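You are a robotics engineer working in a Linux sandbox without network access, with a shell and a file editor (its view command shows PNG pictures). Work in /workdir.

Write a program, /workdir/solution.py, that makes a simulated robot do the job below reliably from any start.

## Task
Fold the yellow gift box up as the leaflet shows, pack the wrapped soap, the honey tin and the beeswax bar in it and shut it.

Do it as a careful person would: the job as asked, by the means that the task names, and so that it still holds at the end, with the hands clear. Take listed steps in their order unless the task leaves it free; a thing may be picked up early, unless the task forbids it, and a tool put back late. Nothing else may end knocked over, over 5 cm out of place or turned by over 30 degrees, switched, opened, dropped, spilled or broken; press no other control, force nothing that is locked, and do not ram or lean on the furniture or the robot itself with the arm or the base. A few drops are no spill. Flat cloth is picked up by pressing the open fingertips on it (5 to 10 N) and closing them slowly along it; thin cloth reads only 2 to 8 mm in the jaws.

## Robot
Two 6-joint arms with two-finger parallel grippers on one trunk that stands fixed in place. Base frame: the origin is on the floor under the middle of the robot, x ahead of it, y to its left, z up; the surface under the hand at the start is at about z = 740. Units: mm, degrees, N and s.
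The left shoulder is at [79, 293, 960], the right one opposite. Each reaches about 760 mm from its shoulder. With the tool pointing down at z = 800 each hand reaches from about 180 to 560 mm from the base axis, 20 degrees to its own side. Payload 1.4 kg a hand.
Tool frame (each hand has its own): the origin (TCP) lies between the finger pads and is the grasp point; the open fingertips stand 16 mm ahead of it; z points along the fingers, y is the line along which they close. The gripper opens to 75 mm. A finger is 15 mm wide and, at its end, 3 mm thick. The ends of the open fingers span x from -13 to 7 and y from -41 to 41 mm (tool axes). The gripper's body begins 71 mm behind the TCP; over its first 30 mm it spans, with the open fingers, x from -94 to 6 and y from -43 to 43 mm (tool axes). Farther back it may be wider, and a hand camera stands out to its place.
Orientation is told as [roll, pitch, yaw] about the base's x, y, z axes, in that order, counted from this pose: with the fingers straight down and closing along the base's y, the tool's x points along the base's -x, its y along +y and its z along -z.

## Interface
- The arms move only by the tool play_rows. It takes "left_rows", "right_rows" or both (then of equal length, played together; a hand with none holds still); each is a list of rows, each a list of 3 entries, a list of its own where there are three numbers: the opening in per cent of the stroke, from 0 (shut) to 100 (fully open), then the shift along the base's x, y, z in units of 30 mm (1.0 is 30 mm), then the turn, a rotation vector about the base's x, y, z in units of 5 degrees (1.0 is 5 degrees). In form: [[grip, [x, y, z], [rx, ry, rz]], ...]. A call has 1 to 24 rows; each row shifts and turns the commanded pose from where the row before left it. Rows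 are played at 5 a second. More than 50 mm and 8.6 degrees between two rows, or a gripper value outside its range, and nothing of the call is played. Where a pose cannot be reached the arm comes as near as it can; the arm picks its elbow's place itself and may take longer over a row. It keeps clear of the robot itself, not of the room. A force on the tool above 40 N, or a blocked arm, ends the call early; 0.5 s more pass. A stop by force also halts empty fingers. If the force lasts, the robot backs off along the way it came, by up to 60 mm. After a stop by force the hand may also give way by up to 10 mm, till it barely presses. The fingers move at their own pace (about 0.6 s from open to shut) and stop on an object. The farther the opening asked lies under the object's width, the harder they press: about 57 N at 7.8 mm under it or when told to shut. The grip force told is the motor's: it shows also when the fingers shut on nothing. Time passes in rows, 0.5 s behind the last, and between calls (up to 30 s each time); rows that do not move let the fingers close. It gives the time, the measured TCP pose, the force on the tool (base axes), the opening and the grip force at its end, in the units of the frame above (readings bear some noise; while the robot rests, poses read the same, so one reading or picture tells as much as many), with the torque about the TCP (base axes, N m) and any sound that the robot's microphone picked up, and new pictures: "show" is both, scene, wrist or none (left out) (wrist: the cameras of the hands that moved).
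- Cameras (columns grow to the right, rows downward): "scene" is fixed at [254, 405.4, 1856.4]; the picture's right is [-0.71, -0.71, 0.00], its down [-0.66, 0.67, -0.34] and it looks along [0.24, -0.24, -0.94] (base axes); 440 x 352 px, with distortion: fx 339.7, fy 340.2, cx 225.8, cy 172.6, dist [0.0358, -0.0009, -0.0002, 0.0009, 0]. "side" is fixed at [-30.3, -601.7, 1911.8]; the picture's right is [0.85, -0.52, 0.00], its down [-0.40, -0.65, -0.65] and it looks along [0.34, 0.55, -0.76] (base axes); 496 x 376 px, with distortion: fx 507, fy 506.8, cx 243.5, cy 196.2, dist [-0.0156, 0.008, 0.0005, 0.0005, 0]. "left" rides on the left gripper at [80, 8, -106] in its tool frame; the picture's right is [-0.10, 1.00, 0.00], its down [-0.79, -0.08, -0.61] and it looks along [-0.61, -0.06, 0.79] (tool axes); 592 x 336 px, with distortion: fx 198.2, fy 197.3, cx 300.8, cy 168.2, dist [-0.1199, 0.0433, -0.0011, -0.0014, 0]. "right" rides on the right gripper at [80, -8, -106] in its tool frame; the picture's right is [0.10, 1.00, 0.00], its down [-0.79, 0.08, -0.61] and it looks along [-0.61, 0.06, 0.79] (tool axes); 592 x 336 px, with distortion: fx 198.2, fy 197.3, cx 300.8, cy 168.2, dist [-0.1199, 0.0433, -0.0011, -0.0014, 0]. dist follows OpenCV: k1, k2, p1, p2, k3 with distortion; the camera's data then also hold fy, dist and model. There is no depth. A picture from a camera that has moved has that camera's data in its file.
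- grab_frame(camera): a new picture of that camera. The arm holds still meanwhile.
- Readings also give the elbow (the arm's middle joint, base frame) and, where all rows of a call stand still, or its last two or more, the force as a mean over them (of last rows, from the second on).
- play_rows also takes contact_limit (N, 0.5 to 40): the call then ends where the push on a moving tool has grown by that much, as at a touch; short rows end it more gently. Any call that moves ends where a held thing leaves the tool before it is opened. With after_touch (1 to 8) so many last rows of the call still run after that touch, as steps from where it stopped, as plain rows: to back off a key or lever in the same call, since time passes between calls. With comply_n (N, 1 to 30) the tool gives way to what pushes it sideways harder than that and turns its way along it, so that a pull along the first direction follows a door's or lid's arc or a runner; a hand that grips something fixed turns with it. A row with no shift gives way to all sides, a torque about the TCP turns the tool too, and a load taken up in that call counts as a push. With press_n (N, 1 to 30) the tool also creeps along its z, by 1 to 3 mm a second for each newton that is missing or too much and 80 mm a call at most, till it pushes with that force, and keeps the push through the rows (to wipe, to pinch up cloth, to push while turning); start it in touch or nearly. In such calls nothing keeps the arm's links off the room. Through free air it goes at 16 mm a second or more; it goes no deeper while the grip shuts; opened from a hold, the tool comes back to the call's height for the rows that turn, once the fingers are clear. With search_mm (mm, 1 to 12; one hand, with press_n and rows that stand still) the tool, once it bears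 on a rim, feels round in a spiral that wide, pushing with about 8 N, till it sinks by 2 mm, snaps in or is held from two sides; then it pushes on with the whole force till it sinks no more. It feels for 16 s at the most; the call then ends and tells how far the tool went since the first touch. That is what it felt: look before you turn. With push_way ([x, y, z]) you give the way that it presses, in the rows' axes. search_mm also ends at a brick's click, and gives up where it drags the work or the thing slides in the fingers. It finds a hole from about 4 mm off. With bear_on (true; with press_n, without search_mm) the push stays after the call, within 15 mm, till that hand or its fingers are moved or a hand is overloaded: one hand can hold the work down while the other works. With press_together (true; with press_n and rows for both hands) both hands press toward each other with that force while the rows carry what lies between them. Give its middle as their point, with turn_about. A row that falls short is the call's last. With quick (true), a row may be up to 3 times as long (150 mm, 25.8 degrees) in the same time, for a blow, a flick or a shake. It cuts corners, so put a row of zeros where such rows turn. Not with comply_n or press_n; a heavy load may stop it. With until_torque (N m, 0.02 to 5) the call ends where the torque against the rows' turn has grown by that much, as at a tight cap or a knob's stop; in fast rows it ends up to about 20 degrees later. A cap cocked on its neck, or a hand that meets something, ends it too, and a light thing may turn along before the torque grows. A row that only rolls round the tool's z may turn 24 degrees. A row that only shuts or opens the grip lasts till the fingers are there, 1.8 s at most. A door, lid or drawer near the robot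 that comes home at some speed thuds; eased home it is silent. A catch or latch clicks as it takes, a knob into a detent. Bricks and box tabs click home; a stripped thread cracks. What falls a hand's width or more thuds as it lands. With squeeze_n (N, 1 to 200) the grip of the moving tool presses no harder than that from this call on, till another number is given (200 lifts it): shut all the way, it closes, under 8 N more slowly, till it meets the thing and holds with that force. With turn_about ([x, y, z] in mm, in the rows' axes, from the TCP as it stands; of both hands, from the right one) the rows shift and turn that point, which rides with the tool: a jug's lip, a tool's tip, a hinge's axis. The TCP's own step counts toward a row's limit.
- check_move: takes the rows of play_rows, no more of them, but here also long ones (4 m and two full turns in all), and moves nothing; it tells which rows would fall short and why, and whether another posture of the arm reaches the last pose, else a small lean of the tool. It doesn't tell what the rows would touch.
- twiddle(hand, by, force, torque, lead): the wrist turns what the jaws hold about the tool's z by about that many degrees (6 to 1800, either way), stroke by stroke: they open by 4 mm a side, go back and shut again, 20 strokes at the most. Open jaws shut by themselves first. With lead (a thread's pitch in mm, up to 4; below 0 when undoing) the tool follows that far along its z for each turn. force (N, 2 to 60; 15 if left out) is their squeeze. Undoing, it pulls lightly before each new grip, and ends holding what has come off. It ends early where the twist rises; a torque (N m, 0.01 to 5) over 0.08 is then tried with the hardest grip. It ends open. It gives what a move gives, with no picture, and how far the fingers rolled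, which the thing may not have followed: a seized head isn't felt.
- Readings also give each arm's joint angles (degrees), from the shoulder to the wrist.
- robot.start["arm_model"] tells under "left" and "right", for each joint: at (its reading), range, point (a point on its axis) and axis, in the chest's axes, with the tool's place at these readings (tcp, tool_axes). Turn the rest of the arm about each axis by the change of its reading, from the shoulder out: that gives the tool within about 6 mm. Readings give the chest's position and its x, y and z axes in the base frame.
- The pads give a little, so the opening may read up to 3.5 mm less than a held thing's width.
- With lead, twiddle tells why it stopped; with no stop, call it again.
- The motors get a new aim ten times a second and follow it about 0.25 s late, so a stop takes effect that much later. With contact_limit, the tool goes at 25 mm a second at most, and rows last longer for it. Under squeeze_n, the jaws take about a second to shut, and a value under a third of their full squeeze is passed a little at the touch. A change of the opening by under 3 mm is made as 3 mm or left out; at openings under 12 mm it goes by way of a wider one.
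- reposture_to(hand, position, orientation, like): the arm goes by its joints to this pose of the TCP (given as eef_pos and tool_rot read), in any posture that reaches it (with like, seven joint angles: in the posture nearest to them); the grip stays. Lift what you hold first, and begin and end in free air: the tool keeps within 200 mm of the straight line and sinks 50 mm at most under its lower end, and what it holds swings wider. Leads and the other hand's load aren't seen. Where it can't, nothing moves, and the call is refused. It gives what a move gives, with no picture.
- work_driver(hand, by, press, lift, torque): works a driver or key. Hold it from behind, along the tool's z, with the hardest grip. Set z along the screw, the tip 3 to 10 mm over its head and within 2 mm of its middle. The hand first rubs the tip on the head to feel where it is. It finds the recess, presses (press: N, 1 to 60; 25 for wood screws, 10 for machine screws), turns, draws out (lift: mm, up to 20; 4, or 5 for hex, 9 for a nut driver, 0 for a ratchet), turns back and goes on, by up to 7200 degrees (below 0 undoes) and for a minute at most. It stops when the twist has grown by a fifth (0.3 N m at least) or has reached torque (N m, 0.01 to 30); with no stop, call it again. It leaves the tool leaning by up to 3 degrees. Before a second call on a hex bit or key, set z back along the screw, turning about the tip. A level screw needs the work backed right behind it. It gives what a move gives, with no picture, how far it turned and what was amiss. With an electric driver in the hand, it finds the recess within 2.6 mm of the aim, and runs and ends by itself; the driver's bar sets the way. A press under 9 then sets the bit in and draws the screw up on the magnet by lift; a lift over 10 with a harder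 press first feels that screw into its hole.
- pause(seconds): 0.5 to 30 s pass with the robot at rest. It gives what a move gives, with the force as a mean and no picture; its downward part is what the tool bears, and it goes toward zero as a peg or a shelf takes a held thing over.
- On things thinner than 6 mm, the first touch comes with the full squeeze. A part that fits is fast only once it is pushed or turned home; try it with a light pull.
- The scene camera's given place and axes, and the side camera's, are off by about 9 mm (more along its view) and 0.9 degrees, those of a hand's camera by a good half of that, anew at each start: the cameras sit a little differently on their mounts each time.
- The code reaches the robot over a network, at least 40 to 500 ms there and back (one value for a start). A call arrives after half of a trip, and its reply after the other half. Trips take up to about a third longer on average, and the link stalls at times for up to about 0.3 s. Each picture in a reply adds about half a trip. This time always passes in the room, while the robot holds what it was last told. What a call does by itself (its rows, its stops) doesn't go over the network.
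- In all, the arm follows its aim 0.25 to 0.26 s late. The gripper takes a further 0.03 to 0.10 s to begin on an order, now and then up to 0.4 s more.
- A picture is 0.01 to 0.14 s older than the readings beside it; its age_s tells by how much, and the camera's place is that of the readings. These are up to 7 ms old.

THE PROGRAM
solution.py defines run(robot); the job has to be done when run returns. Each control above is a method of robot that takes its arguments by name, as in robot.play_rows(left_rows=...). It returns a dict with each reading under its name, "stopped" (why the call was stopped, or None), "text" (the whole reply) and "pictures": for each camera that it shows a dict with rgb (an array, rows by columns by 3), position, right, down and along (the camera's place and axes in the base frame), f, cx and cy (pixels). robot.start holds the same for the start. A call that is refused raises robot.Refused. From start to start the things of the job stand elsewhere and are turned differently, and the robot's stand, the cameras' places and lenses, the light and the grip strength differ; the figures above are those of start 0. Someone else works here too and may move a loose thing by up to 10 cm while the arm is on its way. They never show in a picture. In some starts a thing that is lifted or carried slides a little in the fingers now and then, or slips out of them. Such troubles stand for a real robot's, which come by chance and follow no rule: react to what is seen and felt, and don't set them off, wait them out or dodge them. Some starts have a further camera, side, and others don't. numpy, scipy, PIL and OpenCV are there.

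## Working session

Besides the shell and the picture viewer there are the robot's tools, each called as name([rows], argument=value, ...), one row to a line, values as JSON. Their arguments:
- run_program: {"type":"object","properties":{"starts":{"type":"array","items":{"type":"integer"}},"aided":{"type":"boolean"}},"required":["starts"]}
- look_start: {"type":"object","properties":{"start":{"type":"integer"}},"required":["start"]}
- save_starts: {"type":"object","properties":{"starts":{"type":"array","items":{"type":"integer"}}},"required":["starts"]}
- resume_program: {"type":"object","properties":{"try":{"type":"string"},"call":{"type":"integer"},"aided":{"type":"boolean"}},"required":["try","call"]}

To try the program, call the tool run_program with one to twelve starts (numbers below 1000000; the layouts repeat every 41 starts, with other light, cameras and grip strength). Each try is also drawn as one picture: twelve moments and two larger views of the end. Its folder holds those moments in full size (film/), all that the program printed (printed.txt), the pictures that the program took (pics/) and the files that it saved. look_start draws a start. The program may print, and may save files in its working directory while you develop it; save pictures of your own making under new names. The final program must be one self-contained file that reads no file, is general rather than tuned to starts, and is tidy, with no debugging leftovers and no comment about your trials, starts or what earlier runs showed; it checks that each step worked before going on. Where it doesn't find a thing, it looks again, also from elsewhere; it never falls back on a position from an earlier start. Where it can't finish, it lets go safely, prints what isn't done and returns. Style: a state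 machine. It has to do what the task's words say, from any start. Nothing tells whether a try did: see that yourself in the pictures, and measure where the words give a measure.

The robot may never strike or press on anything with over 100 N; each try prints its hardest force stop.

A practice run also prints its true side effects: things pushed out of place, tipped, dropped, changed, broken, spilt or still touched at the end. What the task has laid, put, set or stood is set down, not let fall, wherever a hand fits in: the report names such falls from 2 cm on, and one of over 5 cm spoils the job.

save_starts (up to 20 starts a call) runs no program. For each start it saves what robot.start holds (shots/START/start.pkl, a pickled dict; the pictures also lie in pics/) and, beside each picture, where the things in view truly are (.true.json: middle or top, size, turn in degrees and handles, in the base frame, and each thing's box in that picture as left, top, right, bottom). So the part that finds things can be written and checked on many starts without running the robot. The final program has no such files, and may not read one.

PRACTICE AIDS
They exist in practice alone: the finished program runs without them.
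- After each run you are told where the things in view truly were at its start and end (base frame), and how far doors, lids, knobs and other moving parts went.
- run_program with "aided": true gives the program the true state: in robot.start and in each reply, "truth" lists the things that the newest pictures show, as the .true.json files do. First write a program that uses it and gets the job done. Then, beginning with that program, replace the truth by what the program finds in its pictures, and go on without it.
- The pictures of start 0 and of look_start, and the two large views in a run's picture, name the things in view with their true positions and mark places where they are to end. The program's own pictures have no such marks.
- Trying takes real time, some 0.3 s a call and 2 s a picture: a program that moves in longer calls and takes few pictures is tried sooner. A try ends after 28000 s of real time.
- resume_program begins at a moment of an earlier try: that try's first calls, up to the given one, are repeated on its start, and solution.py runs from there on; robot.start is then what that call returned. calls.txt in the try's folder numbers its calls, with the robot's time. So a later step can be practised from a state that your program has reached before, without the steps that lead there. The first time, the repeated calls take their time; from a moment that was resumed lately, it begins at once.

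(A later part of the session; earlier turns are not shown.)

```bash
cd /workdir && sed -n 470,900p src/e_job.py
```

```text
            best = max(best, (self.planner.comfort_here(tasks, footing=footing), way), key=lambda pair: pair[0])
            if best[0] > AMPLE:
                break
        return best[1]

    def crease_ways(self, peak):
        return [((side, peak, anchor, y), [Task(side, sided(crease_front, side, {}, peak, anchor, y))])
                for side, y, anchor in itertools.product(HAND, (35, -35), (1, -1))]

    def raise_ways(self, angle):
        ways = []
        for (spot, y), slant, yaw, side in itertools.product(FRONT_PRESSES, slants_for(angle), PUSHING_YAWS, HAND):
            presser, swing = sided(press, -side, {}, *spot), sided(raise_front, side, {"front": angle}, slant, yaw, y)
            ways.append(((side, slant, yaw, y, spot), [Task(-side, presser, swing[0]), Task(side, swing, presser[-1])]))
        return ways

    def promising_tasks(self, programmes, places):
        """Tasks that have room at one of these places, the best first. A programme lists the ways of each step."""
        cost, choices = norm((places - self.belief.place) * (1, 1, 6)) / 60, []
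        for steps in programmes:
            scores = [np.array([self.planner.comfort(places, tasks, [], FLAT_FOOTING, 400) for _, tasks in ways])
                      for ways in steps]
            total = np.min([score.max(0) for score in scores], 0) - cost
            choices += [(total[k], [task for ways, score in zip(steps, scores) for task in ways[score[:, k].argmax()][1]])
                        for k in np.argsort(-total)[:3] if np.isfinite(total[k])]
        return [tasks for _, tasks in sorted(choices, key=lambda choice: -choice[0])]

    def drag_blank(self, programmes):
        """Slides the blank under the fingertips to where one of the programmes has room, if it can unturned."""
        here, folds = self.belief.place, self.belief.folds
        for places in (here + SHIFTS, here + NUDGES):
            places = places[self.planner.box_clearance(folds, places) > 6]
            for tasks in self.promising_tasks(programmes, places) if len(places) else ():
                plans = [plan for side in HAND
                         for plan in self.plan_station(side, "flat", lambda grip: tasks, [folds], places)]
                if plans:
                    self.drag(*max(plans, key=lambda plan: plan[0])[1:])
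                    raise Shifted("the blank has been slid")
        raise Trouble("there is no place with room for the front wall")

    def drag(self, side, option, legs):
        """The card slips under the fingertips, so they go farther than it has to where there is room."""
        here, grip = self.belief.place, sided(grip_flat, side, {}, *option)[-1]
        farther = ([leg + share * (leg - here) for leg in legs] for share in (0.3, 0.15) if legs)
        self.bring(side, "flat", option,
                   next((way for way in farther if self.planner.carry_room(side, grip, [here, *way])), legs))
        self.let_go(side)
        self.belief.locate(self.rig.view("scene"), 32, 60)
        self.look([side], ["front"])

    def crease_front(self):
        programmes = [(self.crease_ways(peak), self.raise_ways(rest_after(peak))) for peak in CREASE_PEAKS]
        way = self.first_with_room([way for creases, raises in programmes if self.first_with_room(raises)
                                    for way in creases], FLAT_FOOTING)
        if not way:
            return self.drag_blank(programmes)
        side, *way = way
        force = 16 + 4 * min(self.tries[State.CREASE_FRONT, None], 3)
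        path = self.begin(side, crease_front, *way, force)
        self.follow(side, path.stage("start"))
        for move in path.stage("ease"):
            if self.rig.gap(side) > 69:     # the table's friction keeps the outer fingertip from the edge
                self.follow(side, [move])
        self.follow(side, path.stage("roll"))
        self.engaged.discard(side)
        self.expect(1, front=rest_after(way[0]))
        self.creased = True

    def raise_front(self):
        ways = self.raise_ways(self.belief.folds["front"])
        way = self.first_with_room(ways)
        if not way:
            return self.drag_blank([[ways]])
        side, *way, spot = way
        self.go_to(side, sided(raise_front, side, self.belief.folds, *way), self.belief.place)
        self.hold(-side, "press", press, *spot)
        self.follow(side, self.begin(side, raise_front, *way))
        self.let_go(-side)
        self.end(side, "left front ear", "right front ear", front=87)

    def take_tipped(self, side, operation, tilts):
        """The other hand tips the blank; this one takes a flap of it, and both lower it again."""
        path = self.begin(side, operation)
        grip = self.held(-side).then(force=0 * Z, stride=12)
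        tips = Path(tilted(grip if side == LEFT else grip.mirrored(), tilt) for tilt in tilts).on(side)
        self.follow(-side, [grip, tips[0]])
        self.follow(side, path.stage("start"))
        self.rig.follow({side: path.stage("lower"), -side: tips[1:]}, self.belief.place)
        return path.stage("bend")

    def tipped_tasks(self, holder, grip, operation, tilts):
        path = sided(operation, -holder, self.belief.folds)
        tipped = Path([tilted(grip if holder == RIGHT else grip.mirrored(), tilts[0])]).on(-holder)[0]
        return path, [Task(-holder, path.stage("start", "lower"), tipped)]

    def raise_back(self):
        def tasks(holder, grip):
            path, tipping = self.tipped_tasks(holder, grip, raise_back, BACK_TILTS)
            presser = sided(press, holder, {}, *BACK_PRESS)
            return tipping + [Task(holder, presser), Task(-holder, path.stage("bend"), presser[-1])]

        holder = self.station([LEFT, RIGHT], "front", tasks, [{"back": 40}, {"back": 60}])
        swing = self.take_tipped(-holder, raise_back, BACK_TILTS)
        self.holds[-holder] = "wing"
        self.expect(3, back=14, **{SIDE[-holder] + "wing": 20})
        self.hold(holder, "press", press, *BACK_PRESS)
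        self.follow(-holder, swing)
        self.holds[-holder] = None
        self.expect(4, lid=-8, **{SIDE[-holder] + "wing": 3})
        self.belief.reset("back", 64, 6)
        self.let_go(holder)
        self.end(-holder, back=64)

    def side_station(self, side):
        """The other hand brings the box to where this one can do the ears and the flap of its side."""
        def tasks(holder, grip):
            path, tipping = self.tipped_tasks(holder, grip, crease_flap, FLAP_TILTS)
            ears = [sided(fold_ear, side, self.belief.folds, wall) for wall in self.open_ears(side)]
            return tipping + [Task(side, part, grip) for part in (path.stage("bend"), *ears)]

        self.station([-side], "front", tasks)

    def fold_ears(self, side):
        self.side_station(side)
        self.bear_down(-side, 8)
        for wall in self.open_ears(side):
            self.follow(side, self.begin(side, fold_ear, wall))
            self.end(side, *["back"] * (wall == "back"), **{f"{SIDE[side]}{wall} ear": 75})

    def crease_flap(self, side):
        self.side_station(side)
        bend = self.take_tipped(side, crease_flap, FLAP_TILTS)
        self.bear_down(-side, 6)
        self.follow(side, bend)
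        self.expect(2, **{SIDE[side] + "top": 1, SIDE[side] + "inner": 1})
        self.end(side, **{SIDE[side] + "outer": 30})

    def roll_wall(self, side):
        folds, first = self.belief.folds, not self.latched
        rolls = {s: sided(roll_wall, s, folds) for s in HAND}
        if first:
            ear = sided(hold_back_ear, -side, folds)
            tasks = [Task(-side, ear), Task(side, rolls[side], ear[-1]), Task(-side, rolls[-side], rolls[side][-1])]
            if self.holds[side] != "front" or self.planner.comfort_here(tasks) < 6:
                self.station([side], "front", lambda holder, grip: [Task(-side, ear.stage("start"), grip), *tasks])
            ear = self.hold(-side, "ear", hold_back_ear)
            self.expect(2, back=68, **{SIDE[-side] + "back ear": UPRIGHT})
        else:
            self.station([-side], "wall", lambda holder, grip: [Task(side, rolls[side], grip)])
            self.bear_down(-side, 6)
        path = self.begin(side, roll_wall)
        self.follow(side, path.stage("start"))
        if first:
            self.follow(-side, ear.stage("upright"))
        self.rolled.add(side)
        self.expect(8, **{SIDE[side] + name: angle for name, angle in CURLED.items()})
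        if not self.latch(side, path):
            self.follow(side, sided(leave_wall, side, folds))
            self.engaged.discard(side)
            raise Trouble("the tab did not click")
        self.latched.add(side)
        self.expect(1, front=UPRIGHT, back=UPRIGHT, **{SIDE[side] + name: angle for name, angle in LATCHED.items()})
        self.follow(side, path.stage("hold"))
        self.holds[side] = "wall" if first else "latch"
        self.belief.loosen("lid", 4)
        self.let_go(-side)

    def latch(self, side, path):
        """Rolls the wall in and works on it until its tab is heard to click into the floor."""
        clicks = self.rig.clicks
        self.follow(side, path.stage("roll"))
        for height in CLAMP_HEIGHTS:
            path = sided(roll_wall, side, self.belief.folds, height)
            for stage in ("clamp", "stroke", "harder"):
                self.follow(side, path.stage(stage))
                if self.rig.clicks > clicks:
                    return True
                if self.rig.gap(side) > 12:     # the tab has jammed on its way to the slot
                    break
        return False

    def facing(self, spot):
        """A frame at this spot whose x points away from the right shoulder."""
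        return vec(*spot[:2], atan2(*(spot[:2] - shoulder_of(RIGHT)[:2])[::-1]))

    def look_down_on(self, spot):
        """A picture of a spot on the table, taken by the right hand from as near as it gets."""
        frame = self.facing(spot)
        paths = [Path.start((-back, 0, height), leaning(0, lean), STROKE) for back, height, lean in
                 ((-20, 110, 15), (20, 110, 30), (-60, 150, -10), (70, 125, 38), (150, 140, 40), (30, 220, 25))]
        card = placed(self.belief.place, np.vstack(panel_points(self.belief.folds, "cloud")))

        def room(path):
            spheres = self.planner.spheres(RIGHT, path[0], frame)
            return min(self.planner.leeway(RIGHT, path[0], frame), apart(spheres, (card, np.zeros(len(card)))) - 15,
                       self.planner.clearance(*spheres) - 15, 6)

        self.go_to(RIGHT, max(paths, key=room), frame)
        return self.rig.view("right")

    def find_good(self, good):
        """Looks for a good until it has been seen twice at one spot, if possible from close by."""
        missed = None
        for lookout in [None, *LOOKOUTS]:
            for _ in range(3):
                if good in self.spots:
                    view, missed = self.look_down_on(self.spots[good]), self.forget(good)
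                    if good in self.note_goods([view], [good]) and norm((self.spots[good] - missed)[:2]) < 40:
                        return True
            if lookout is None:
                self.park()
            views = [self.look_down_on(vec(*lookout))] if lookout else []
            found = self.note_goods(views + [self.rig.view(name) for name in self.rig.fixed_cameras])
            if good in found and missed is not None and good.shift(found[good], missed) < 10:
                return True
        return False

    def support_at(self, place):
        if self.board is None:
            return BOARD_SIZE[2]
        on_board = (np.abs((vec(*place[:2], 0) - vec(*self.board[:2], 0)) @ rot(self.board[2] * Z)) < BOARD_SIZE / 2)
        return BOARD_SIZE[2] * on_board.all()

    def room_for(self, side, move, frames, good):
        """How clear a hand on a good stays of the box and of the other things."""
        card = placed(self.belief.place, np.vstack(panel_points(self.belief.folds, "cloud")))
        centres, radii = self.planner.spheres(side, move, frames)
        radii = radii - 13 * (radii < 20)       # the fingers are much flatter than their spheres
        return np.minimum(apart((centres, radii), (card, np.full(len(card), 8))),
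                          self.planner.clearance(centres, radii, skip=("board", good)))

    def best_pick(self, good, place, sides, grasps, skews):
        """Hand, frame and grasp of the most comfortable grip on a good, or None."""
        turns = [(turn, 0) for turn in range(0, 360, 15)] if good.round else itertools.product((0, 180), skews)
        turns, skews = np.array(list(turns)).T
        frames, best = place + np.outer(turns + skews, Z), (2, None)
        for side, (lean, offset) in itertools.product(sides, grasps):
            if good.round and offset:
                continue
            path = pick_good(good, self.support_at(place), (lean, offset))
            liking = 16 - np.abs(skews) / 4 + offset / 6 - abs(lean) / 20 - 2 * (side == LEFT)
            score = np.min([liking, self.room_for(side, path[2], frames, good),
                            *(self.planner.leeway(side, move, frames) for move in path)], 0)
            if score.max() > best[0]:
                best = score.max(), (side, frames[score.argmax()], (lean, offset))
        return best[1]

    def places_clear_of_goods(self):
        """The places at which the box leaves the right hand room to take the goods."""
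        card, (axes, origins) = cKDTree(np.vstack(panel_points(self.belief.folds, "cloud"))), table_frame(PLACES)
        free = np.ones(len(PLACES), bool)
        for good, spot in self.spots.items():
            pick = self.best_pick(good, spot, [RIGHT], [PACKING_GRASP], (0,))
            if pick:
                centres, radii = self.planner.spheres(RIGHT, pick_good(good, 0, PACKING_GRASP)[2], pick[1])
                distances = card.query((centres - origins[:, None]) @ axes, distance_upper_bound=70)[0]
                free &= (distances - radii).min(-1) > 15
        return PLACES[free]

    def pack(self, good):
        tasks = [Task(RIGHT, set_good(g, vec(*g.berth), PACKING_GRASP, PACK_HEIGHT)) for g in GOODS]
        if self.planner.comfort_here(tasks) < 6:
            self.station(sorted(HAND, key=lambda side: not self.holds[side]), "wall", lambda holder, grip: tasks,
                         liked=[self.places_clear_of_goods()])
        for side in HAND:
            self.let_go(side)
        if not self.find_good(good):
            if self.seen_inside(good):
                return self.packed.add(good)
            raise Trouble(f"the {good.name} is not to be seen")
        direct = self.best_pick(good, self.spots[good], [RIGHT], [PACKING_GRASP], (-10, 0, 10))
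        if not direct:
            return self.fetch(good)
        self.pick(good, *direct)
        self.put(RIGHT, set_good(good, vec(*good.berth), PACKING_GRASP, PACK_HEIGHT), None)
        self.packed.add(good)

    def fetch(self, good):
        """Brings a good that is hard to reach to where the right hand can take it well."""
        most = 35 if good is WAX else 20
        pick = self.best_pick(good, self.spots[good], HAND, FETCHING_GRASPS, np.arange(-most, most + 1, 5))
        if pick:
            self.pick(good, *pick)
            self.shuttle(good, *pick)
        else:
            self.pull(good)
        raise Shifted(f"the {good.name} has been brought nearer")

    def pick(self, good, side, frame, grasp):
        support = self.support_at(frame)
        path = pick_good(good, support, grasp)
        self.go_to(side, path, frame)
        spot = self.spots[good]
        if good.shift(self.note_goods([self.rig.view(HAND[side])], [good]).get(good, spot), spot) > 11:
            raise Shifted(f"the {good.name} has been moved")
        self.forget(good)
        self.engaged.add(side)
        self.follow(side, path, frame)
        self.load = side, set_good(good, support * Z, grasp, 85), frame
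        self.engaged.discard(side)

    def put(self, side, path, place):
        """Sets the carried good down along a path in the frame at this place, or in the box."""
        self.go_to(side, path, self.belief.place if place is None else place)
        if place is None:
            self.look([side])
        self.engaged.add(side)
        self.follow(side, path.stage("start"), place)
        self.load = None
        self.follow(side, path.stage("leave"), place)
        self.engaged.discard(side)

    def shuttle(self, good, side, frame, grasp):
        """Sets the carried good down on a free spot of the board or of the table."""
        middle = frame if self.board is None else self.board
        spots = [*placed(middle, np.outer(range(-100, 101, 25), Y))[:, :2],
                 *itertools.product(range(340, 541, 50), range(-440, -39, 50))]
        places = np.array([(*spot, yaw) for spot in spots for yaw in range(-90, 91, 30)])
        card = cKDTree(np.vstack(self.belief.rims()))

        def comfort(place):
            support = self.support_at(place)
            body = np.vstack([block(place, good.length + 10, good.width + wider, 20) for wider in (50, -good.width)])
            free = min(self.planner.clearance(body, skip=("board",) * bool(support)), card.query(body)[0].min() - 30)
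            if free < 0 or body[:, 0].min() < self.planner.table_edge + 20:
                return -np.inf
            moves = [(side, move) for move in set_good(good, support * Z, grasp, 85)[:3:2]]
            moves += [(RIGHT, move) for move in pick_good(good, support, PACKING_GRASP)[:3:2]]
            room = min(18, *(self.planner.leeway(s, move, place) for s, move in moves))
            if room > 3:
                room = min(room, *(self.room_for(s, move, place, good) for s, move in moves[1::2]))
            return room - norm(place - frame) / 100

        place = max(places, key=comfort)
        if comfort(place) < 0:
            raise Trouble(f"there is no free spot for the {good.name}")
        self.put(side, set_good(good, self.support_at(place) * Z, grasp, 85), place)
        self.note_spot(good, place)

    def pull(self, good):
        """Draws a good that no grasp reaches nearer, as far as its way is free."""
        place, frame = self.spots[good], self.facing(self.spots[good])
        way = rot(frame[2] * Z) @ X
        free = [distance for distance in range(10, 91, 10) if self.planner.clearance(
            block(place - distance * way, good.length, good.width, 20), skip=("board", good)) > 0]
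        distance = max([d for k, d in enumerate(free) if d == 10 * k + 10] + [20])
        paths = [pull_good(good, self.support_at(place), lean, spin, distance)
                 for lean, spin in ((45, 0), (55, 90), (62, 90), (68, 90))]
        path = max(paths, key=lambda path: min(5, *(self.planner.leeway(RIGHT, move, frame) for move in path)))
        self.go_to(RIGHT, path, frame)
        self.engaged.add(RIGHT)
        self.follow(RIGHT, path, frame)
        self.engaged.discard(RIGHT)
        self.note_spot(good, place - distance * way)

    def seen_inside(self, good):
        path = set_good(good, vec(0, 0, CARD), PACKING_GRASP, PACK_HEIGHT + 30)
        self.go_to(RIGHT, [path[0].then(gap=STROKE)], self.belief.place)
        views = [self.rig.view(name) for name in (*self.rig.fixed_cameras, "right")]
        return any(norm(place[:2] - self.belief.place[:2]) < 70 for view in views for height in (CARD, 20)
                   for _, place in spot_good(good, view, self.belief.camera(view), TABLE + height))

    def lid_station(self, holders, operations):
        """A holder brings the box to where the other hand can do the first of these, or all of them."""
        folds = self.belief.folds
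        later = {**folds, "tuck": max(folds["tuck"], 78), "lid": -15}
        for count in range(len(operations), 0, -1):
            def tasks(holder, grip):
                return [Task(-holder, sided(operation, -holder, later if k else folds), grip)
                        for k, operation in enumerate(operations[:count])]
            try:
                holder = self.station(holders, "wall", tasks, [{"lid": -50}] * (crease_tuck in operations))
            except Trouble:
                if count == 1 or self.engaged - {side for side in HAND if self.holds[side]}:
                    raise
            else:
                self.bear_down(holder, 6)
                return -holder

    def crease_tuck(self):
        side = self.lid_station([LEFT], [crease_tuck, fold_wing])
        self.follow(side, self.begin(side, crease_tuck))
        self.end(side, lid=-16, tuck=80)

    def fold_wing(self, side):
        last = self.belief.folds[SIDE[-side] + "wing"] >= 82
        self.lid_station([-side], [fold_wing, shut_lid] if last else [fold_wing])
        self.follow(side, self.begin(side, fold_wing))
        self.belief.loosen("lid", 4)
        self.end(side, **{SIDE[side] + "wing": 95})

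    def shut_lid(self):
        side = self.lid_station(sorted(HAND, key=lambda side: not self.holds[side]), [shut_lid])
        path = self.begin(side, shut_lid)
        self.follow(side, path.stage("start"))
        self.holds[-side] = None
        way_out = release(self.held(-side), 100)
        self.follow(-side, way_out.to(way_out[-1].point + vec(0, -side * 70, 40)))
        self.engaged.discard(-side)
        self.follow(side, path.stage("shut"))
        self.expect(2, tuck=92, **{SIDE[s] + "wing": 92 for s in HAND})
        self.belief.loosen("place", (8, 8, 4))
        self.end(side, lid=90)

    def press_lid(self):
        side = max(HAND, key=lambda s: self.planner.comfort_here([Task(s, sided(press_lid, s, self.belief.folds))]))
        self.follow(side, self.begin(side, press_lid))
        self.end(side, lid=90)

    def finish(self):
        self.park()
        self.look(check=["lid"])
        self.finished = self.belief.folds["lid"] >= 86


def run(robot):
    Job(robot).run()
```

```bash
cd /workdir && cat src/d_ops.py
```

```text
# ---------------------------------------------------------------------------------- the folds
# Each path is written for the left hand and the left side of the box, in the box's frame. It
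# begins in free air, and ends there unless it is a hold. Card springs back, so each fold is
# bent well beyond its angle and kept there for some seconds.

ON_CARD, ON_TWO_CARDS = (0.8, 5), (4, 14)
UPRIGHT = 89


def mirrored_folds(folds, side):
    """The folds as the left hand would meet them if it did the job of this side."""
    if side == LEFT:
        return folds
    swap = {"left": "right", "right": "left"}
    return {" ".join(swap.get(word, word) for word in name.split()): angle for name, angle in folds.items()}


def sided(operation, side, folds, *arguments):
    return operation(mirrored_folds(folds, side), *arguments).on(side)


def pinch_pose(folds, panel, x, y, heading, camera):
    """Point and tool axes for a pinch on a panel, the fingers pointing along the flat blank's heading."""
    axes, shift = panel_frame(folds, panel)
    fingers, closing = vec(cos(heading), sin(heading), 0), camera * Z
    return axes @ vec(x, y, 0) + shift, axes @ np.c_[np.cross(closing, fingers), closing, fingers]


def pinch(point, axes, gap, distance, squeeze, expect):
    path = Path.start(point - distance * axes[:, 2], axes, gap)
    return path.to(point, trim=3).to(gap=0, squeeze=squeeze, expect=expect)


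def press(folds, x, y, axes, force, gap=0):
    point = vec(x, y, CARD)
    path = Path.start(point - 70 * axes[:, 2], axes, gap)
    return path.to(point + 8 * Z).to(point, dwell=0.2).to(force=-force * Z)


# How one hand presses the blank down, and where along the front wall the other one pushes meanwhile.
FRONT_PRESSES = [((33, y, leaning(heading, lean), 16), along)
                 for y, heading, lean, along in ((25, -85, 45, 35), (70, -85, 45, -20), (75, -65, 54, -20))]
BACK_PRESS = (0, 140, slanted(20, -16, 58), 18)


def grip_flat(folds, yaw):
    return press(folds, 0, 0, leaning(0, 0, yaw), 15, gap=STROKE)


def grip_front(folds, y, heading, camera):
    return pinch(*pinch_pose({"front": UPRIGHT}, "front", -93.5, y, heading, camera), 36, 85, 40, ON_CARD)


def grip_wall(folds, lean):
    axes, point = leaning(0, lean), vec(-5, 85, 58 if lean > 45 else 48)
    path = Path.start(point - 70 * axes[:, 2] + 10 * Z, axes, 34)
    return path.to(point + 8 * Z).to(point, trim=3).to(gap=0, squeeze=40, expect=ON_TWO_CARDS)


def release(goal, distance=85):
    """The way out of a hold."""
    path = Path([goal.then(force=0 * Z, relax=True)])
    if goal.squeeze < FULL_SQUEEZE:
        path.to(gap=32, squeeze=FULL_SQUEEZE)
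    return path.back(distance)


def crease_front(folds, peak, anchor, y, force=20):
    """One fingertip stands on the crease, the other takes the free edge and rolls it up."""
    axes, middle = rot(-2.2 * Y) @ leaning(0, 0, -90 * anchor), vec(-94, y, CARD / 2)
    tip = vec(0, 35.5 * anchor, 16)
    foot = middle + axes @ (tip - TIP)
    path = Path.start(middle + 70 * Z, axes, STROKE).to(middle + 8 * Z, trim=1.2)
    path.to(middle, dwell=0.2).to(force=-force * Z, dwell=0.2)
    path.to(foot, tip=tip, dwell=0.2).to(gap=57, squeeze=8, dwell=1.2)
    for angle in (0.8, 1.6, 2.4):
        path.to(axes=rot(angle * Y) @ axes, stage="ease", dwell=0.8)
    path.to(axes=rot(6 * Y) @ axes, stage="roll", stride=7)
    path.to(axes=rot(peak * Y) @ axes, stride=14, dwell=3, expect=(60, 72))
    path.to(force=-10 * Z).to(gap=STROKE, squeeze=FULL_SQUEEZE, stride=22, dwell=0.4).to(force=0 * Z)
    return path.to(foot + vec(0, 0, 25), rot((peak - 6) * Y) @ axes).to(foot + vec(0, 0, 85), rot(10 * Y) @ axes)


def raise_front(folds, slant, yaw, y):
    """The shut fingers lift the front wall's edge and push the wall right over."""
    def behind(angle):
        radius = np.interp(angle, (110, 140), (62, 58))
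        return vec(-WALL_X - radius * cos(angle) - 5 * sin(angle), y, 2 + radius * sin(angle) - 3 * cos(angle))

    def push(angle, force):
        axes = slanted(np.clip((110 - angle) / 2.4, 0, slant), -15, yaw)
        return dict(point=behind(angle), axes=axes, force=force * vec(sin(angle), 0, cos(angle)))

    angle = folds["front"]
    height, edge = max(5, RIM * sin(angle) - 9), -WALL_X - RIM * cos(angle)
    path = Path.start((edge - 20, y, height + 70), push(0, 0)["axes"], 0).to((edge - 16, y, height), trim=1.2)
    if angle < 35:
        path.to((edge + 7, y, height), force=0.8 * X, stride=12, dwell=0.4)
        path.to((edge + 11, y, height + 10), force=X + Z).to((-105, y, max(30, height + 16)))
    for step, force in ((50, 1.3), (65, 1.6), (80, 1.8), (95, 2), (110, 2.2), (125, 2.5), (135, 3), (142, 4)):
        if step > angle:
            path.to(**push(step, force), stride=14)
    path.to(**push(147, 12), dwell=5.5)
    for step in (135, 115, 100, 80):
        path.to(behind(step), force=0 * Z, stride=20, relax=True)
    return path.to((-100, y, 110))


def tilted(move, angle):
    """A move on the blank when that is tipped so that its left side rises."""
    return move.turned(angle * X, vec(0, -WALL_Y, 0))


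def fork(flat, bent, angle):
    """Slips the open jaws over a flap of the tipped blank and shuts them."""
    goal = tilted(Path.start(flat[0], bent[1], 50)[0], angle)
    way = rot(angle * X) @ flat[1][:, 2]
    path = Path.start(goal.point - 70 * way - 40 * goal.axes[:, 2] + 25 * Z, goal.axes, 50)
    path.to(goal.point - 70 * way).to(goal.point, dwell=0.2)
    return path.to(rot(angle * X) @ (bent[0] + WALL_Y * Y) - WALL_Y * Y, gap=0, squeeze=50, dwell=1, expect=ON_CARD)


BACK_TILTS, FLAP_TILTS = (14, 9, 4, 0), (12, 10, 5, 0)


def raise_back(folds):
    """Takes the lid by its wing and swings it over with the back wall."""
    def wing(back, bend):
        shape = {"back": back, "left wing": bend, "lid": -max(0, back - 100)}
        return pinch_pose(shape, "left wing", 172, 92, -105, -1)

    start = min(folds["back"], 14)
    path = fork(wing(start, 0), wing(start, 12), BACK_TILTS[0])
    for back, bend, tilt in zip((4, 9, 14), (15, 18, 20), BACK_TILTS[1:]):
        path.append(tilted(path[-1].then(*wing(max(back, start), bend), stage="lower"), tilt))
    for back, bend, force in ((30, 12, 0.7), (50, 4, 1.2), (70, 0, 1.6), (90, 0, 2), (105, 0, 2.3),
                              (120, 0, 2.8), (135, 0, 3.3)):
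        path.to(*wing(back, bend), force=force * vec(-sin(back), 0, cos(back)), stage="bend",
                dwell=6 * (back == 135))
    for back in (120, 105, 90, 74):
        path.to(*wing(back, 0), force=0 * Z)
    return path.to(gap=34, squeeze=FULL_SQUEEZE).back(80)


def fold_ear(folds, wall):
    """The shut fingers push an ear round."""
    name, sign = f"left {wall} ear", 1 if wall == "back" else -1
    lean, first, last = (56, 8, 40) if wall == "back" else (45, 5, 15)

    def axes(angle):
        return rot(np.interp(angle, (30, 105), (first, last)) * Z) @ rot(-lean * X) @ DOWN

    def behind(angle, distance=7):
        return on_panel({**folds, name: angle}, name, sign * 77.5, 121, -distance)

    start = min(folds[name], 45)
    path = Path.start(behind(start, 25) - 60 * axes(0)[:, 2], axes(0), 0).to(behind(start, 25), trim=2.5)
    for angle in range(15 * math.floor(start / 15 + 0.5), 136, 15):
        path.to(behind(angle), axes(angle), force=panel_normal({**folds, name: angle}, name) * (0.4 + max(angle, 0) / 100))
    path.to(trim=1.5, dwell=3).to(behind(110), force=0 * Z, relax=True).to(behind(85))
    return path.to(behind(80) - 70 * axes(135)[:, 2])


def crease_flap(folds):
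    """Bends a side flap up, so that it stays high enough for a finger to get under it."""
    def flap(outer, top):
        return pinch_pose({"left outer": outer, "left top": top, "left inner": top}, "left inner", 5, 200, -65, -1)

    start = float(np.clip(folds["left outer"], 0, 14))
    path = fork(flap(start, 0), flap(max(start, 4), 5), FLAP_TILTS[0])
    for outer, top, tilt in zip((15, 30, 45), (6, 5, 3), FLAP_TILTS[1:]):
        path.append(tilted(path[-1].then(*flap(outer, top), stage="lower"), tilt))
    path.to(*flap(60, 0), stage="bend").to(*flap(72, 0), trim=2.5, dwell=3.5)
    path.to(*flap(55, 0), relax=True).to(*flap(40, 0))
    return path.to(gap=34, squeeze=FULL_SQUEEZE).back(70)


def hold_back_ear(folds):
    """Holds the box by a back ear; the second stage stands the back wall upright by it."""
    def ear(back, angle):
        return pinch_pose({"back": back, "left back ear": angle}, "left back ear", 97.5, 113, 220, -1)

    path = pinch(*ear(folds["back"], np.clip(folds["left back ear"], 60, 90)), 41, 80, 60, ON_CARD)
    path.to(*ear(max(68, min(folds["back"], 75)), UPRIGHT), force=-6 * Z)
    for back, force in ((75, 7), (82, 8), (UPRIGHT, 10)):
        path.to(*ear(back, UPRIGHT), force=-force * Z, stage="upright", stride=12)
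    return path.to(force=-14 * Z)


def roll_wall(folds, height=17):
    """One finger rolls the flap up and over; both clamp the wall at this height and stroke its tab home."""
    x, gap = 5, 62
    finger = vec(0, -gap / 2 - 2, 16)

    def axes(lean):
        return rot(-lean * X) @ leaning(0, 32)

    def push(outer, top, lean):
        shape = {"left outer": outer, "left top": top, "left inner": top}
        return dict(point=on_panel(shape, "left inner", x, 216, -4), axes=axes(lean),
                    force=panel_normal(shape, "left inner"))

    if folds["left top"] < 25:
        path = Path.start((x - 30, 290, 100), axes(45), 7.5).to((x, 255, 25), dwell=0.2).to((x, 195, 25))
        path.to(push(42, 0, 45)["point"]).to(push(48, 2, 42)["point"], axes(42), gap=gap, tip=finger, dwell=0.4)
        path.to(**push(60, 4, 35)).to(**push(80, 8, 15))
        for outer, top, lean in ((87, 18, 5), (88, 28, 0), (88, 37, 0), (88, 46, 0)):
            path.to(**push(outer, top, lean), stage="roll", dwell=0.4 * (top == 46))
    else:
        # A flap that is curled already is stood up by the outer finger, with the inner one above it.
        path = Path.start((x - 30, 190, 140), axes(45), gap, finger).to((x, 150, 84)).to((x, 56, 86), stride=14)
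        path.to((x, 45, 76), axes(20), stage="roll", dwell=0.4)
    path.to((x, 92 - gap / 2, 55), axes(0), tip=TIP, force=-Z, stride=22, dwell=0.6)
    path.to((x, 92 - gap / 2, 35), dwell=0.4).to((x, 72, 28), gap=40, force=0 * Z, dwell=0.4)
    path.to((x, 79, height), gap=26, stage="clamp", dwell=0.4).to((x, 85, height), gap=0, dwell=1)
    path.to(squeeze=10, stage="stroke", dwell=0.4).to(squeeze=3, dwell=0.4).to(force=-15 * Z, dwell=0.4)
    path.to(force=-20 * Z, stage="harder", dwell=0.6)
    path.to(force=0 * Z, stage="hold").to(gap=22, squeeze=FULL_SQUEEZE).to((0, 85, 45))
    return path.to(gap=0, squeeze=40, expect=ON_TWO_CARDS).to(force=-6 * Z)


def leave_wall(folds):
    """The way off a rolled wall that has not latched and springs open."""
    path = Path.start((5, 79, 28), leaning(0, 32), 26)
    return path.to((5, 62, 35), gap=70, dwell=0.4).back(110)


def crease_tuck(folds):
    """Pinches the tuck flap from the side and bends it far over while the lid leans back."""
    def tuck(lid, angle):
        return pinch_pose({**folds, "lid": lid, "tuck": angle}, "tuck", 248, 52, -105, -1)

    path = pinch(*tuck(folds["lid"], folds["tuck"]), 52, 75, 40, ON_CARD)
    for lid, angle in ((-15, 50), (-25, 90), (-38, 120), (-52, 146)):
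        if angle > folds["tuck"]:
            path.to(*tuck(lid, angle), trim=3, dwell=4.5 * (angle == 146))
    path.to(*tuck(-30, 115), relax=True).to(*tuck(-10, 92)).to(*tuck(5, 86), dwell=2).to(*tuck(-8, 86))
    return path.to(gap=30, squeeze=FULL_SQUEEZE).back(70)


def fold_wing(folds):
    """One finger pushes a wing round; then the jaws clamp it against the lid."""
    def at(y, inward):
        return on_panel(folds, "lid", 165, y, inward)

    axes, gap, radius = pinch_pose(folds, "lid", 165, 0, -110, -1)[1], 56, 46
    path = Path.start(at(180, -25) + 15 * Z, axes, gap, vec(0, -gap / 2 - 2, 16)).to(at(77 + radius, -22), trim=2.5)
    for angle, lead in ((10, 3), (30, 7), (52, 8), (75, 7), (100, 4), (122, 2)):
        path.to(at(77 + radius * cos(angle), lead + radius * sin(angle)), trim=3)
    path.to(at(42, 13), tip=TIP, gap=32, relax=True, dwell=0.4).to(at(38, 7), gap=14, stride=8, dwell=4)
    return path.to(at(42, 16), gap=50, stride=22, dwell=0.4).to(at(110, 16)).to(at(180, 0))


def shut_lid(folds):
    """The jaws span the ridge of lid and tuck, steer the tuck into the box and press the lid home."""
    back, tip = 91, vec(7, 0, 16)

    def astride(lid, tuck):
        shape = {"back": back, "lid": lid, "tuck": tuck}
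        rear, fore = on_panel(shape, "lid", 189, 30, -1.5), on_panel(shape, "tuck", 259, 30, -1.5)
        across = (rear - fore) / norm(rear - fore)
        fingers = cos(65) * vec(across[2], 0, -across[0]) - sin(65) * Y
        return (rear + fore) / 2, np.c_[np.cross(across, fingers), across, fingers], norm(rear - fore)

    lid = folds["back"] + folds["lid"] - back
    point, axes, _ = astride(lid, folds["tuck"])
    path = Path.start(point - 80 * axes[:, 2], axes, STROKE, tip).to(point, trim=2.5)
    for lead, tuck in ((3, 100), (6, 112), (10, 122)):
        point, axes, gap = astride(lid + lead, tuck)
        path.to(point, axes, gap=gap, force=-2 * Z, dwell=0.4)
    for angle in (15, 35, 50, 60, 70):
        if angle > lid + 10:
            force = (1 + angle / 50) * panel_normal({"back": UPRIGHT, "lid": angle}, "lid") - 1.5 * Z
            path.to(*astride(angle, 122)[:2], force=force, trim=3, stage="shut")
    anchor = path[-1].point + path[-1].axes[:, 1] * gap / 2
    path.to(anchor, tip=tip + gap / 2 * Y)
    path.to(axes=astride(45, 122)[1], tip=tip + 20 * Y, gap=40, force=-4 * Z, dwell=0.4)
    path.to(axes=astride(28, 122)[1], tip=tip + 35 * Y, gap=70, dwell=0.4)
    for angle in (80, 90):
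        path.to(on_panel({"back": back, "lid": angle}, "lid", 192, 25, -1.5), force=(45 - angle) / 6 * Z, trim=3)
    path.to(force=-11 * Z, dwell=3).to(force=0 * Z, relax=True)
    return path.to(path[-1].point + 80 * Z)


def press_lid(folds):
    """Presses a lid home that is nearly shut."""
    def on_lid(angle):
        return on_panel({"back": 90, "lid": angle}, "lid", 200, 0, -1.5)

    path = Path.start(on_lid(folds["lid"]) + 60 * Z, leaning(0, 20), 0).to(on_lid(folds["lid"]), dwell=0.2)
    path.to(on_lid(90), force=-6 * Z, stride=10).to(force=-12 * Z, dwell=3).to(force=0 * Z)
    return path.to(on_lid(90) + 80 * Z)


# A grasp is the fingers' lean along a good's length, and their offset from its middle.
PACKING_GRASP = (30, 0)
FETCHING_GRASPS = [(lean, 0) for lean in (15, 0, -15, 30, -30, 40, 46, 52)] + [(46, -20), (52, -20)]


def good_pose(underside, grasp):
    """Point and axes of the fingertips on a good whose length lies along x."""
    lean, offset = grasp
    return underside + vec(14 * sin(lean) / cos(lean) + offset, 0, 3.5 + 7 * abs(sin(lean))), leaning(0, lean)


def pick_good(good, support, grasp):
    """In the good's frame: from above it, down to the grip and up again."""
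    point, axes = good_pose(support * Z, grasp)
    holding = (good.width - 7, good.width + 4)
    path = Path.start(point + 60 * Z, axes, min(good.width + 32, STROKE)).to(point + 24 * Z, trim=1.5)
    path.to(point, within=9).to(gap=0, squeeze=28, expect=holding)
    return path.to(point + 70 * Z, expect=holding)


def set_good(good, underside, grasp, height):
    """From this height down to where the good rests, and up again without it."""
    point, axes = good_pose(underside, grasp)
    above = vec(point[0] - 8, point[1], height)
    path = Path([Path.start(above, axes, 0)[0].then(squeeze=28)])
    path.to(point + 22 * Z, trim=1.5, expect=(good.width - 7, good.width + 4), within=8)
    path.to(point, force=-Z, stride=12, dwell=0.2, within=26)
    path.to(gap=good.width + 9, squeeze=FULL_SQUEEZE, stage="leave").to(point + 10 * Z, force=0 * Z)
    return path.to(above, stride=22)


def pull_good(good, support, lean, spin, distance):
    """In a frame that faces away from the arm: the shut fingers draw a good nearer by its top."""
    axes, top = leaning(0, lean) @ rot(spin * Z), vec(-8, 0, support + good.height + 3)
    path = Path.start(top + vec(-20, 0, 50), axes, 0).to(top + 10 * Z, trim=2).to(top, force=-4 * Z, dwell=0.4)
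    path.to(top - distance * X, force=-4 * Z - 2 * X, stride=10, dwell=0.4).to(force=0 * Z)
    return path.to(top + vec(-distance, 0, 50), stride=22)
```

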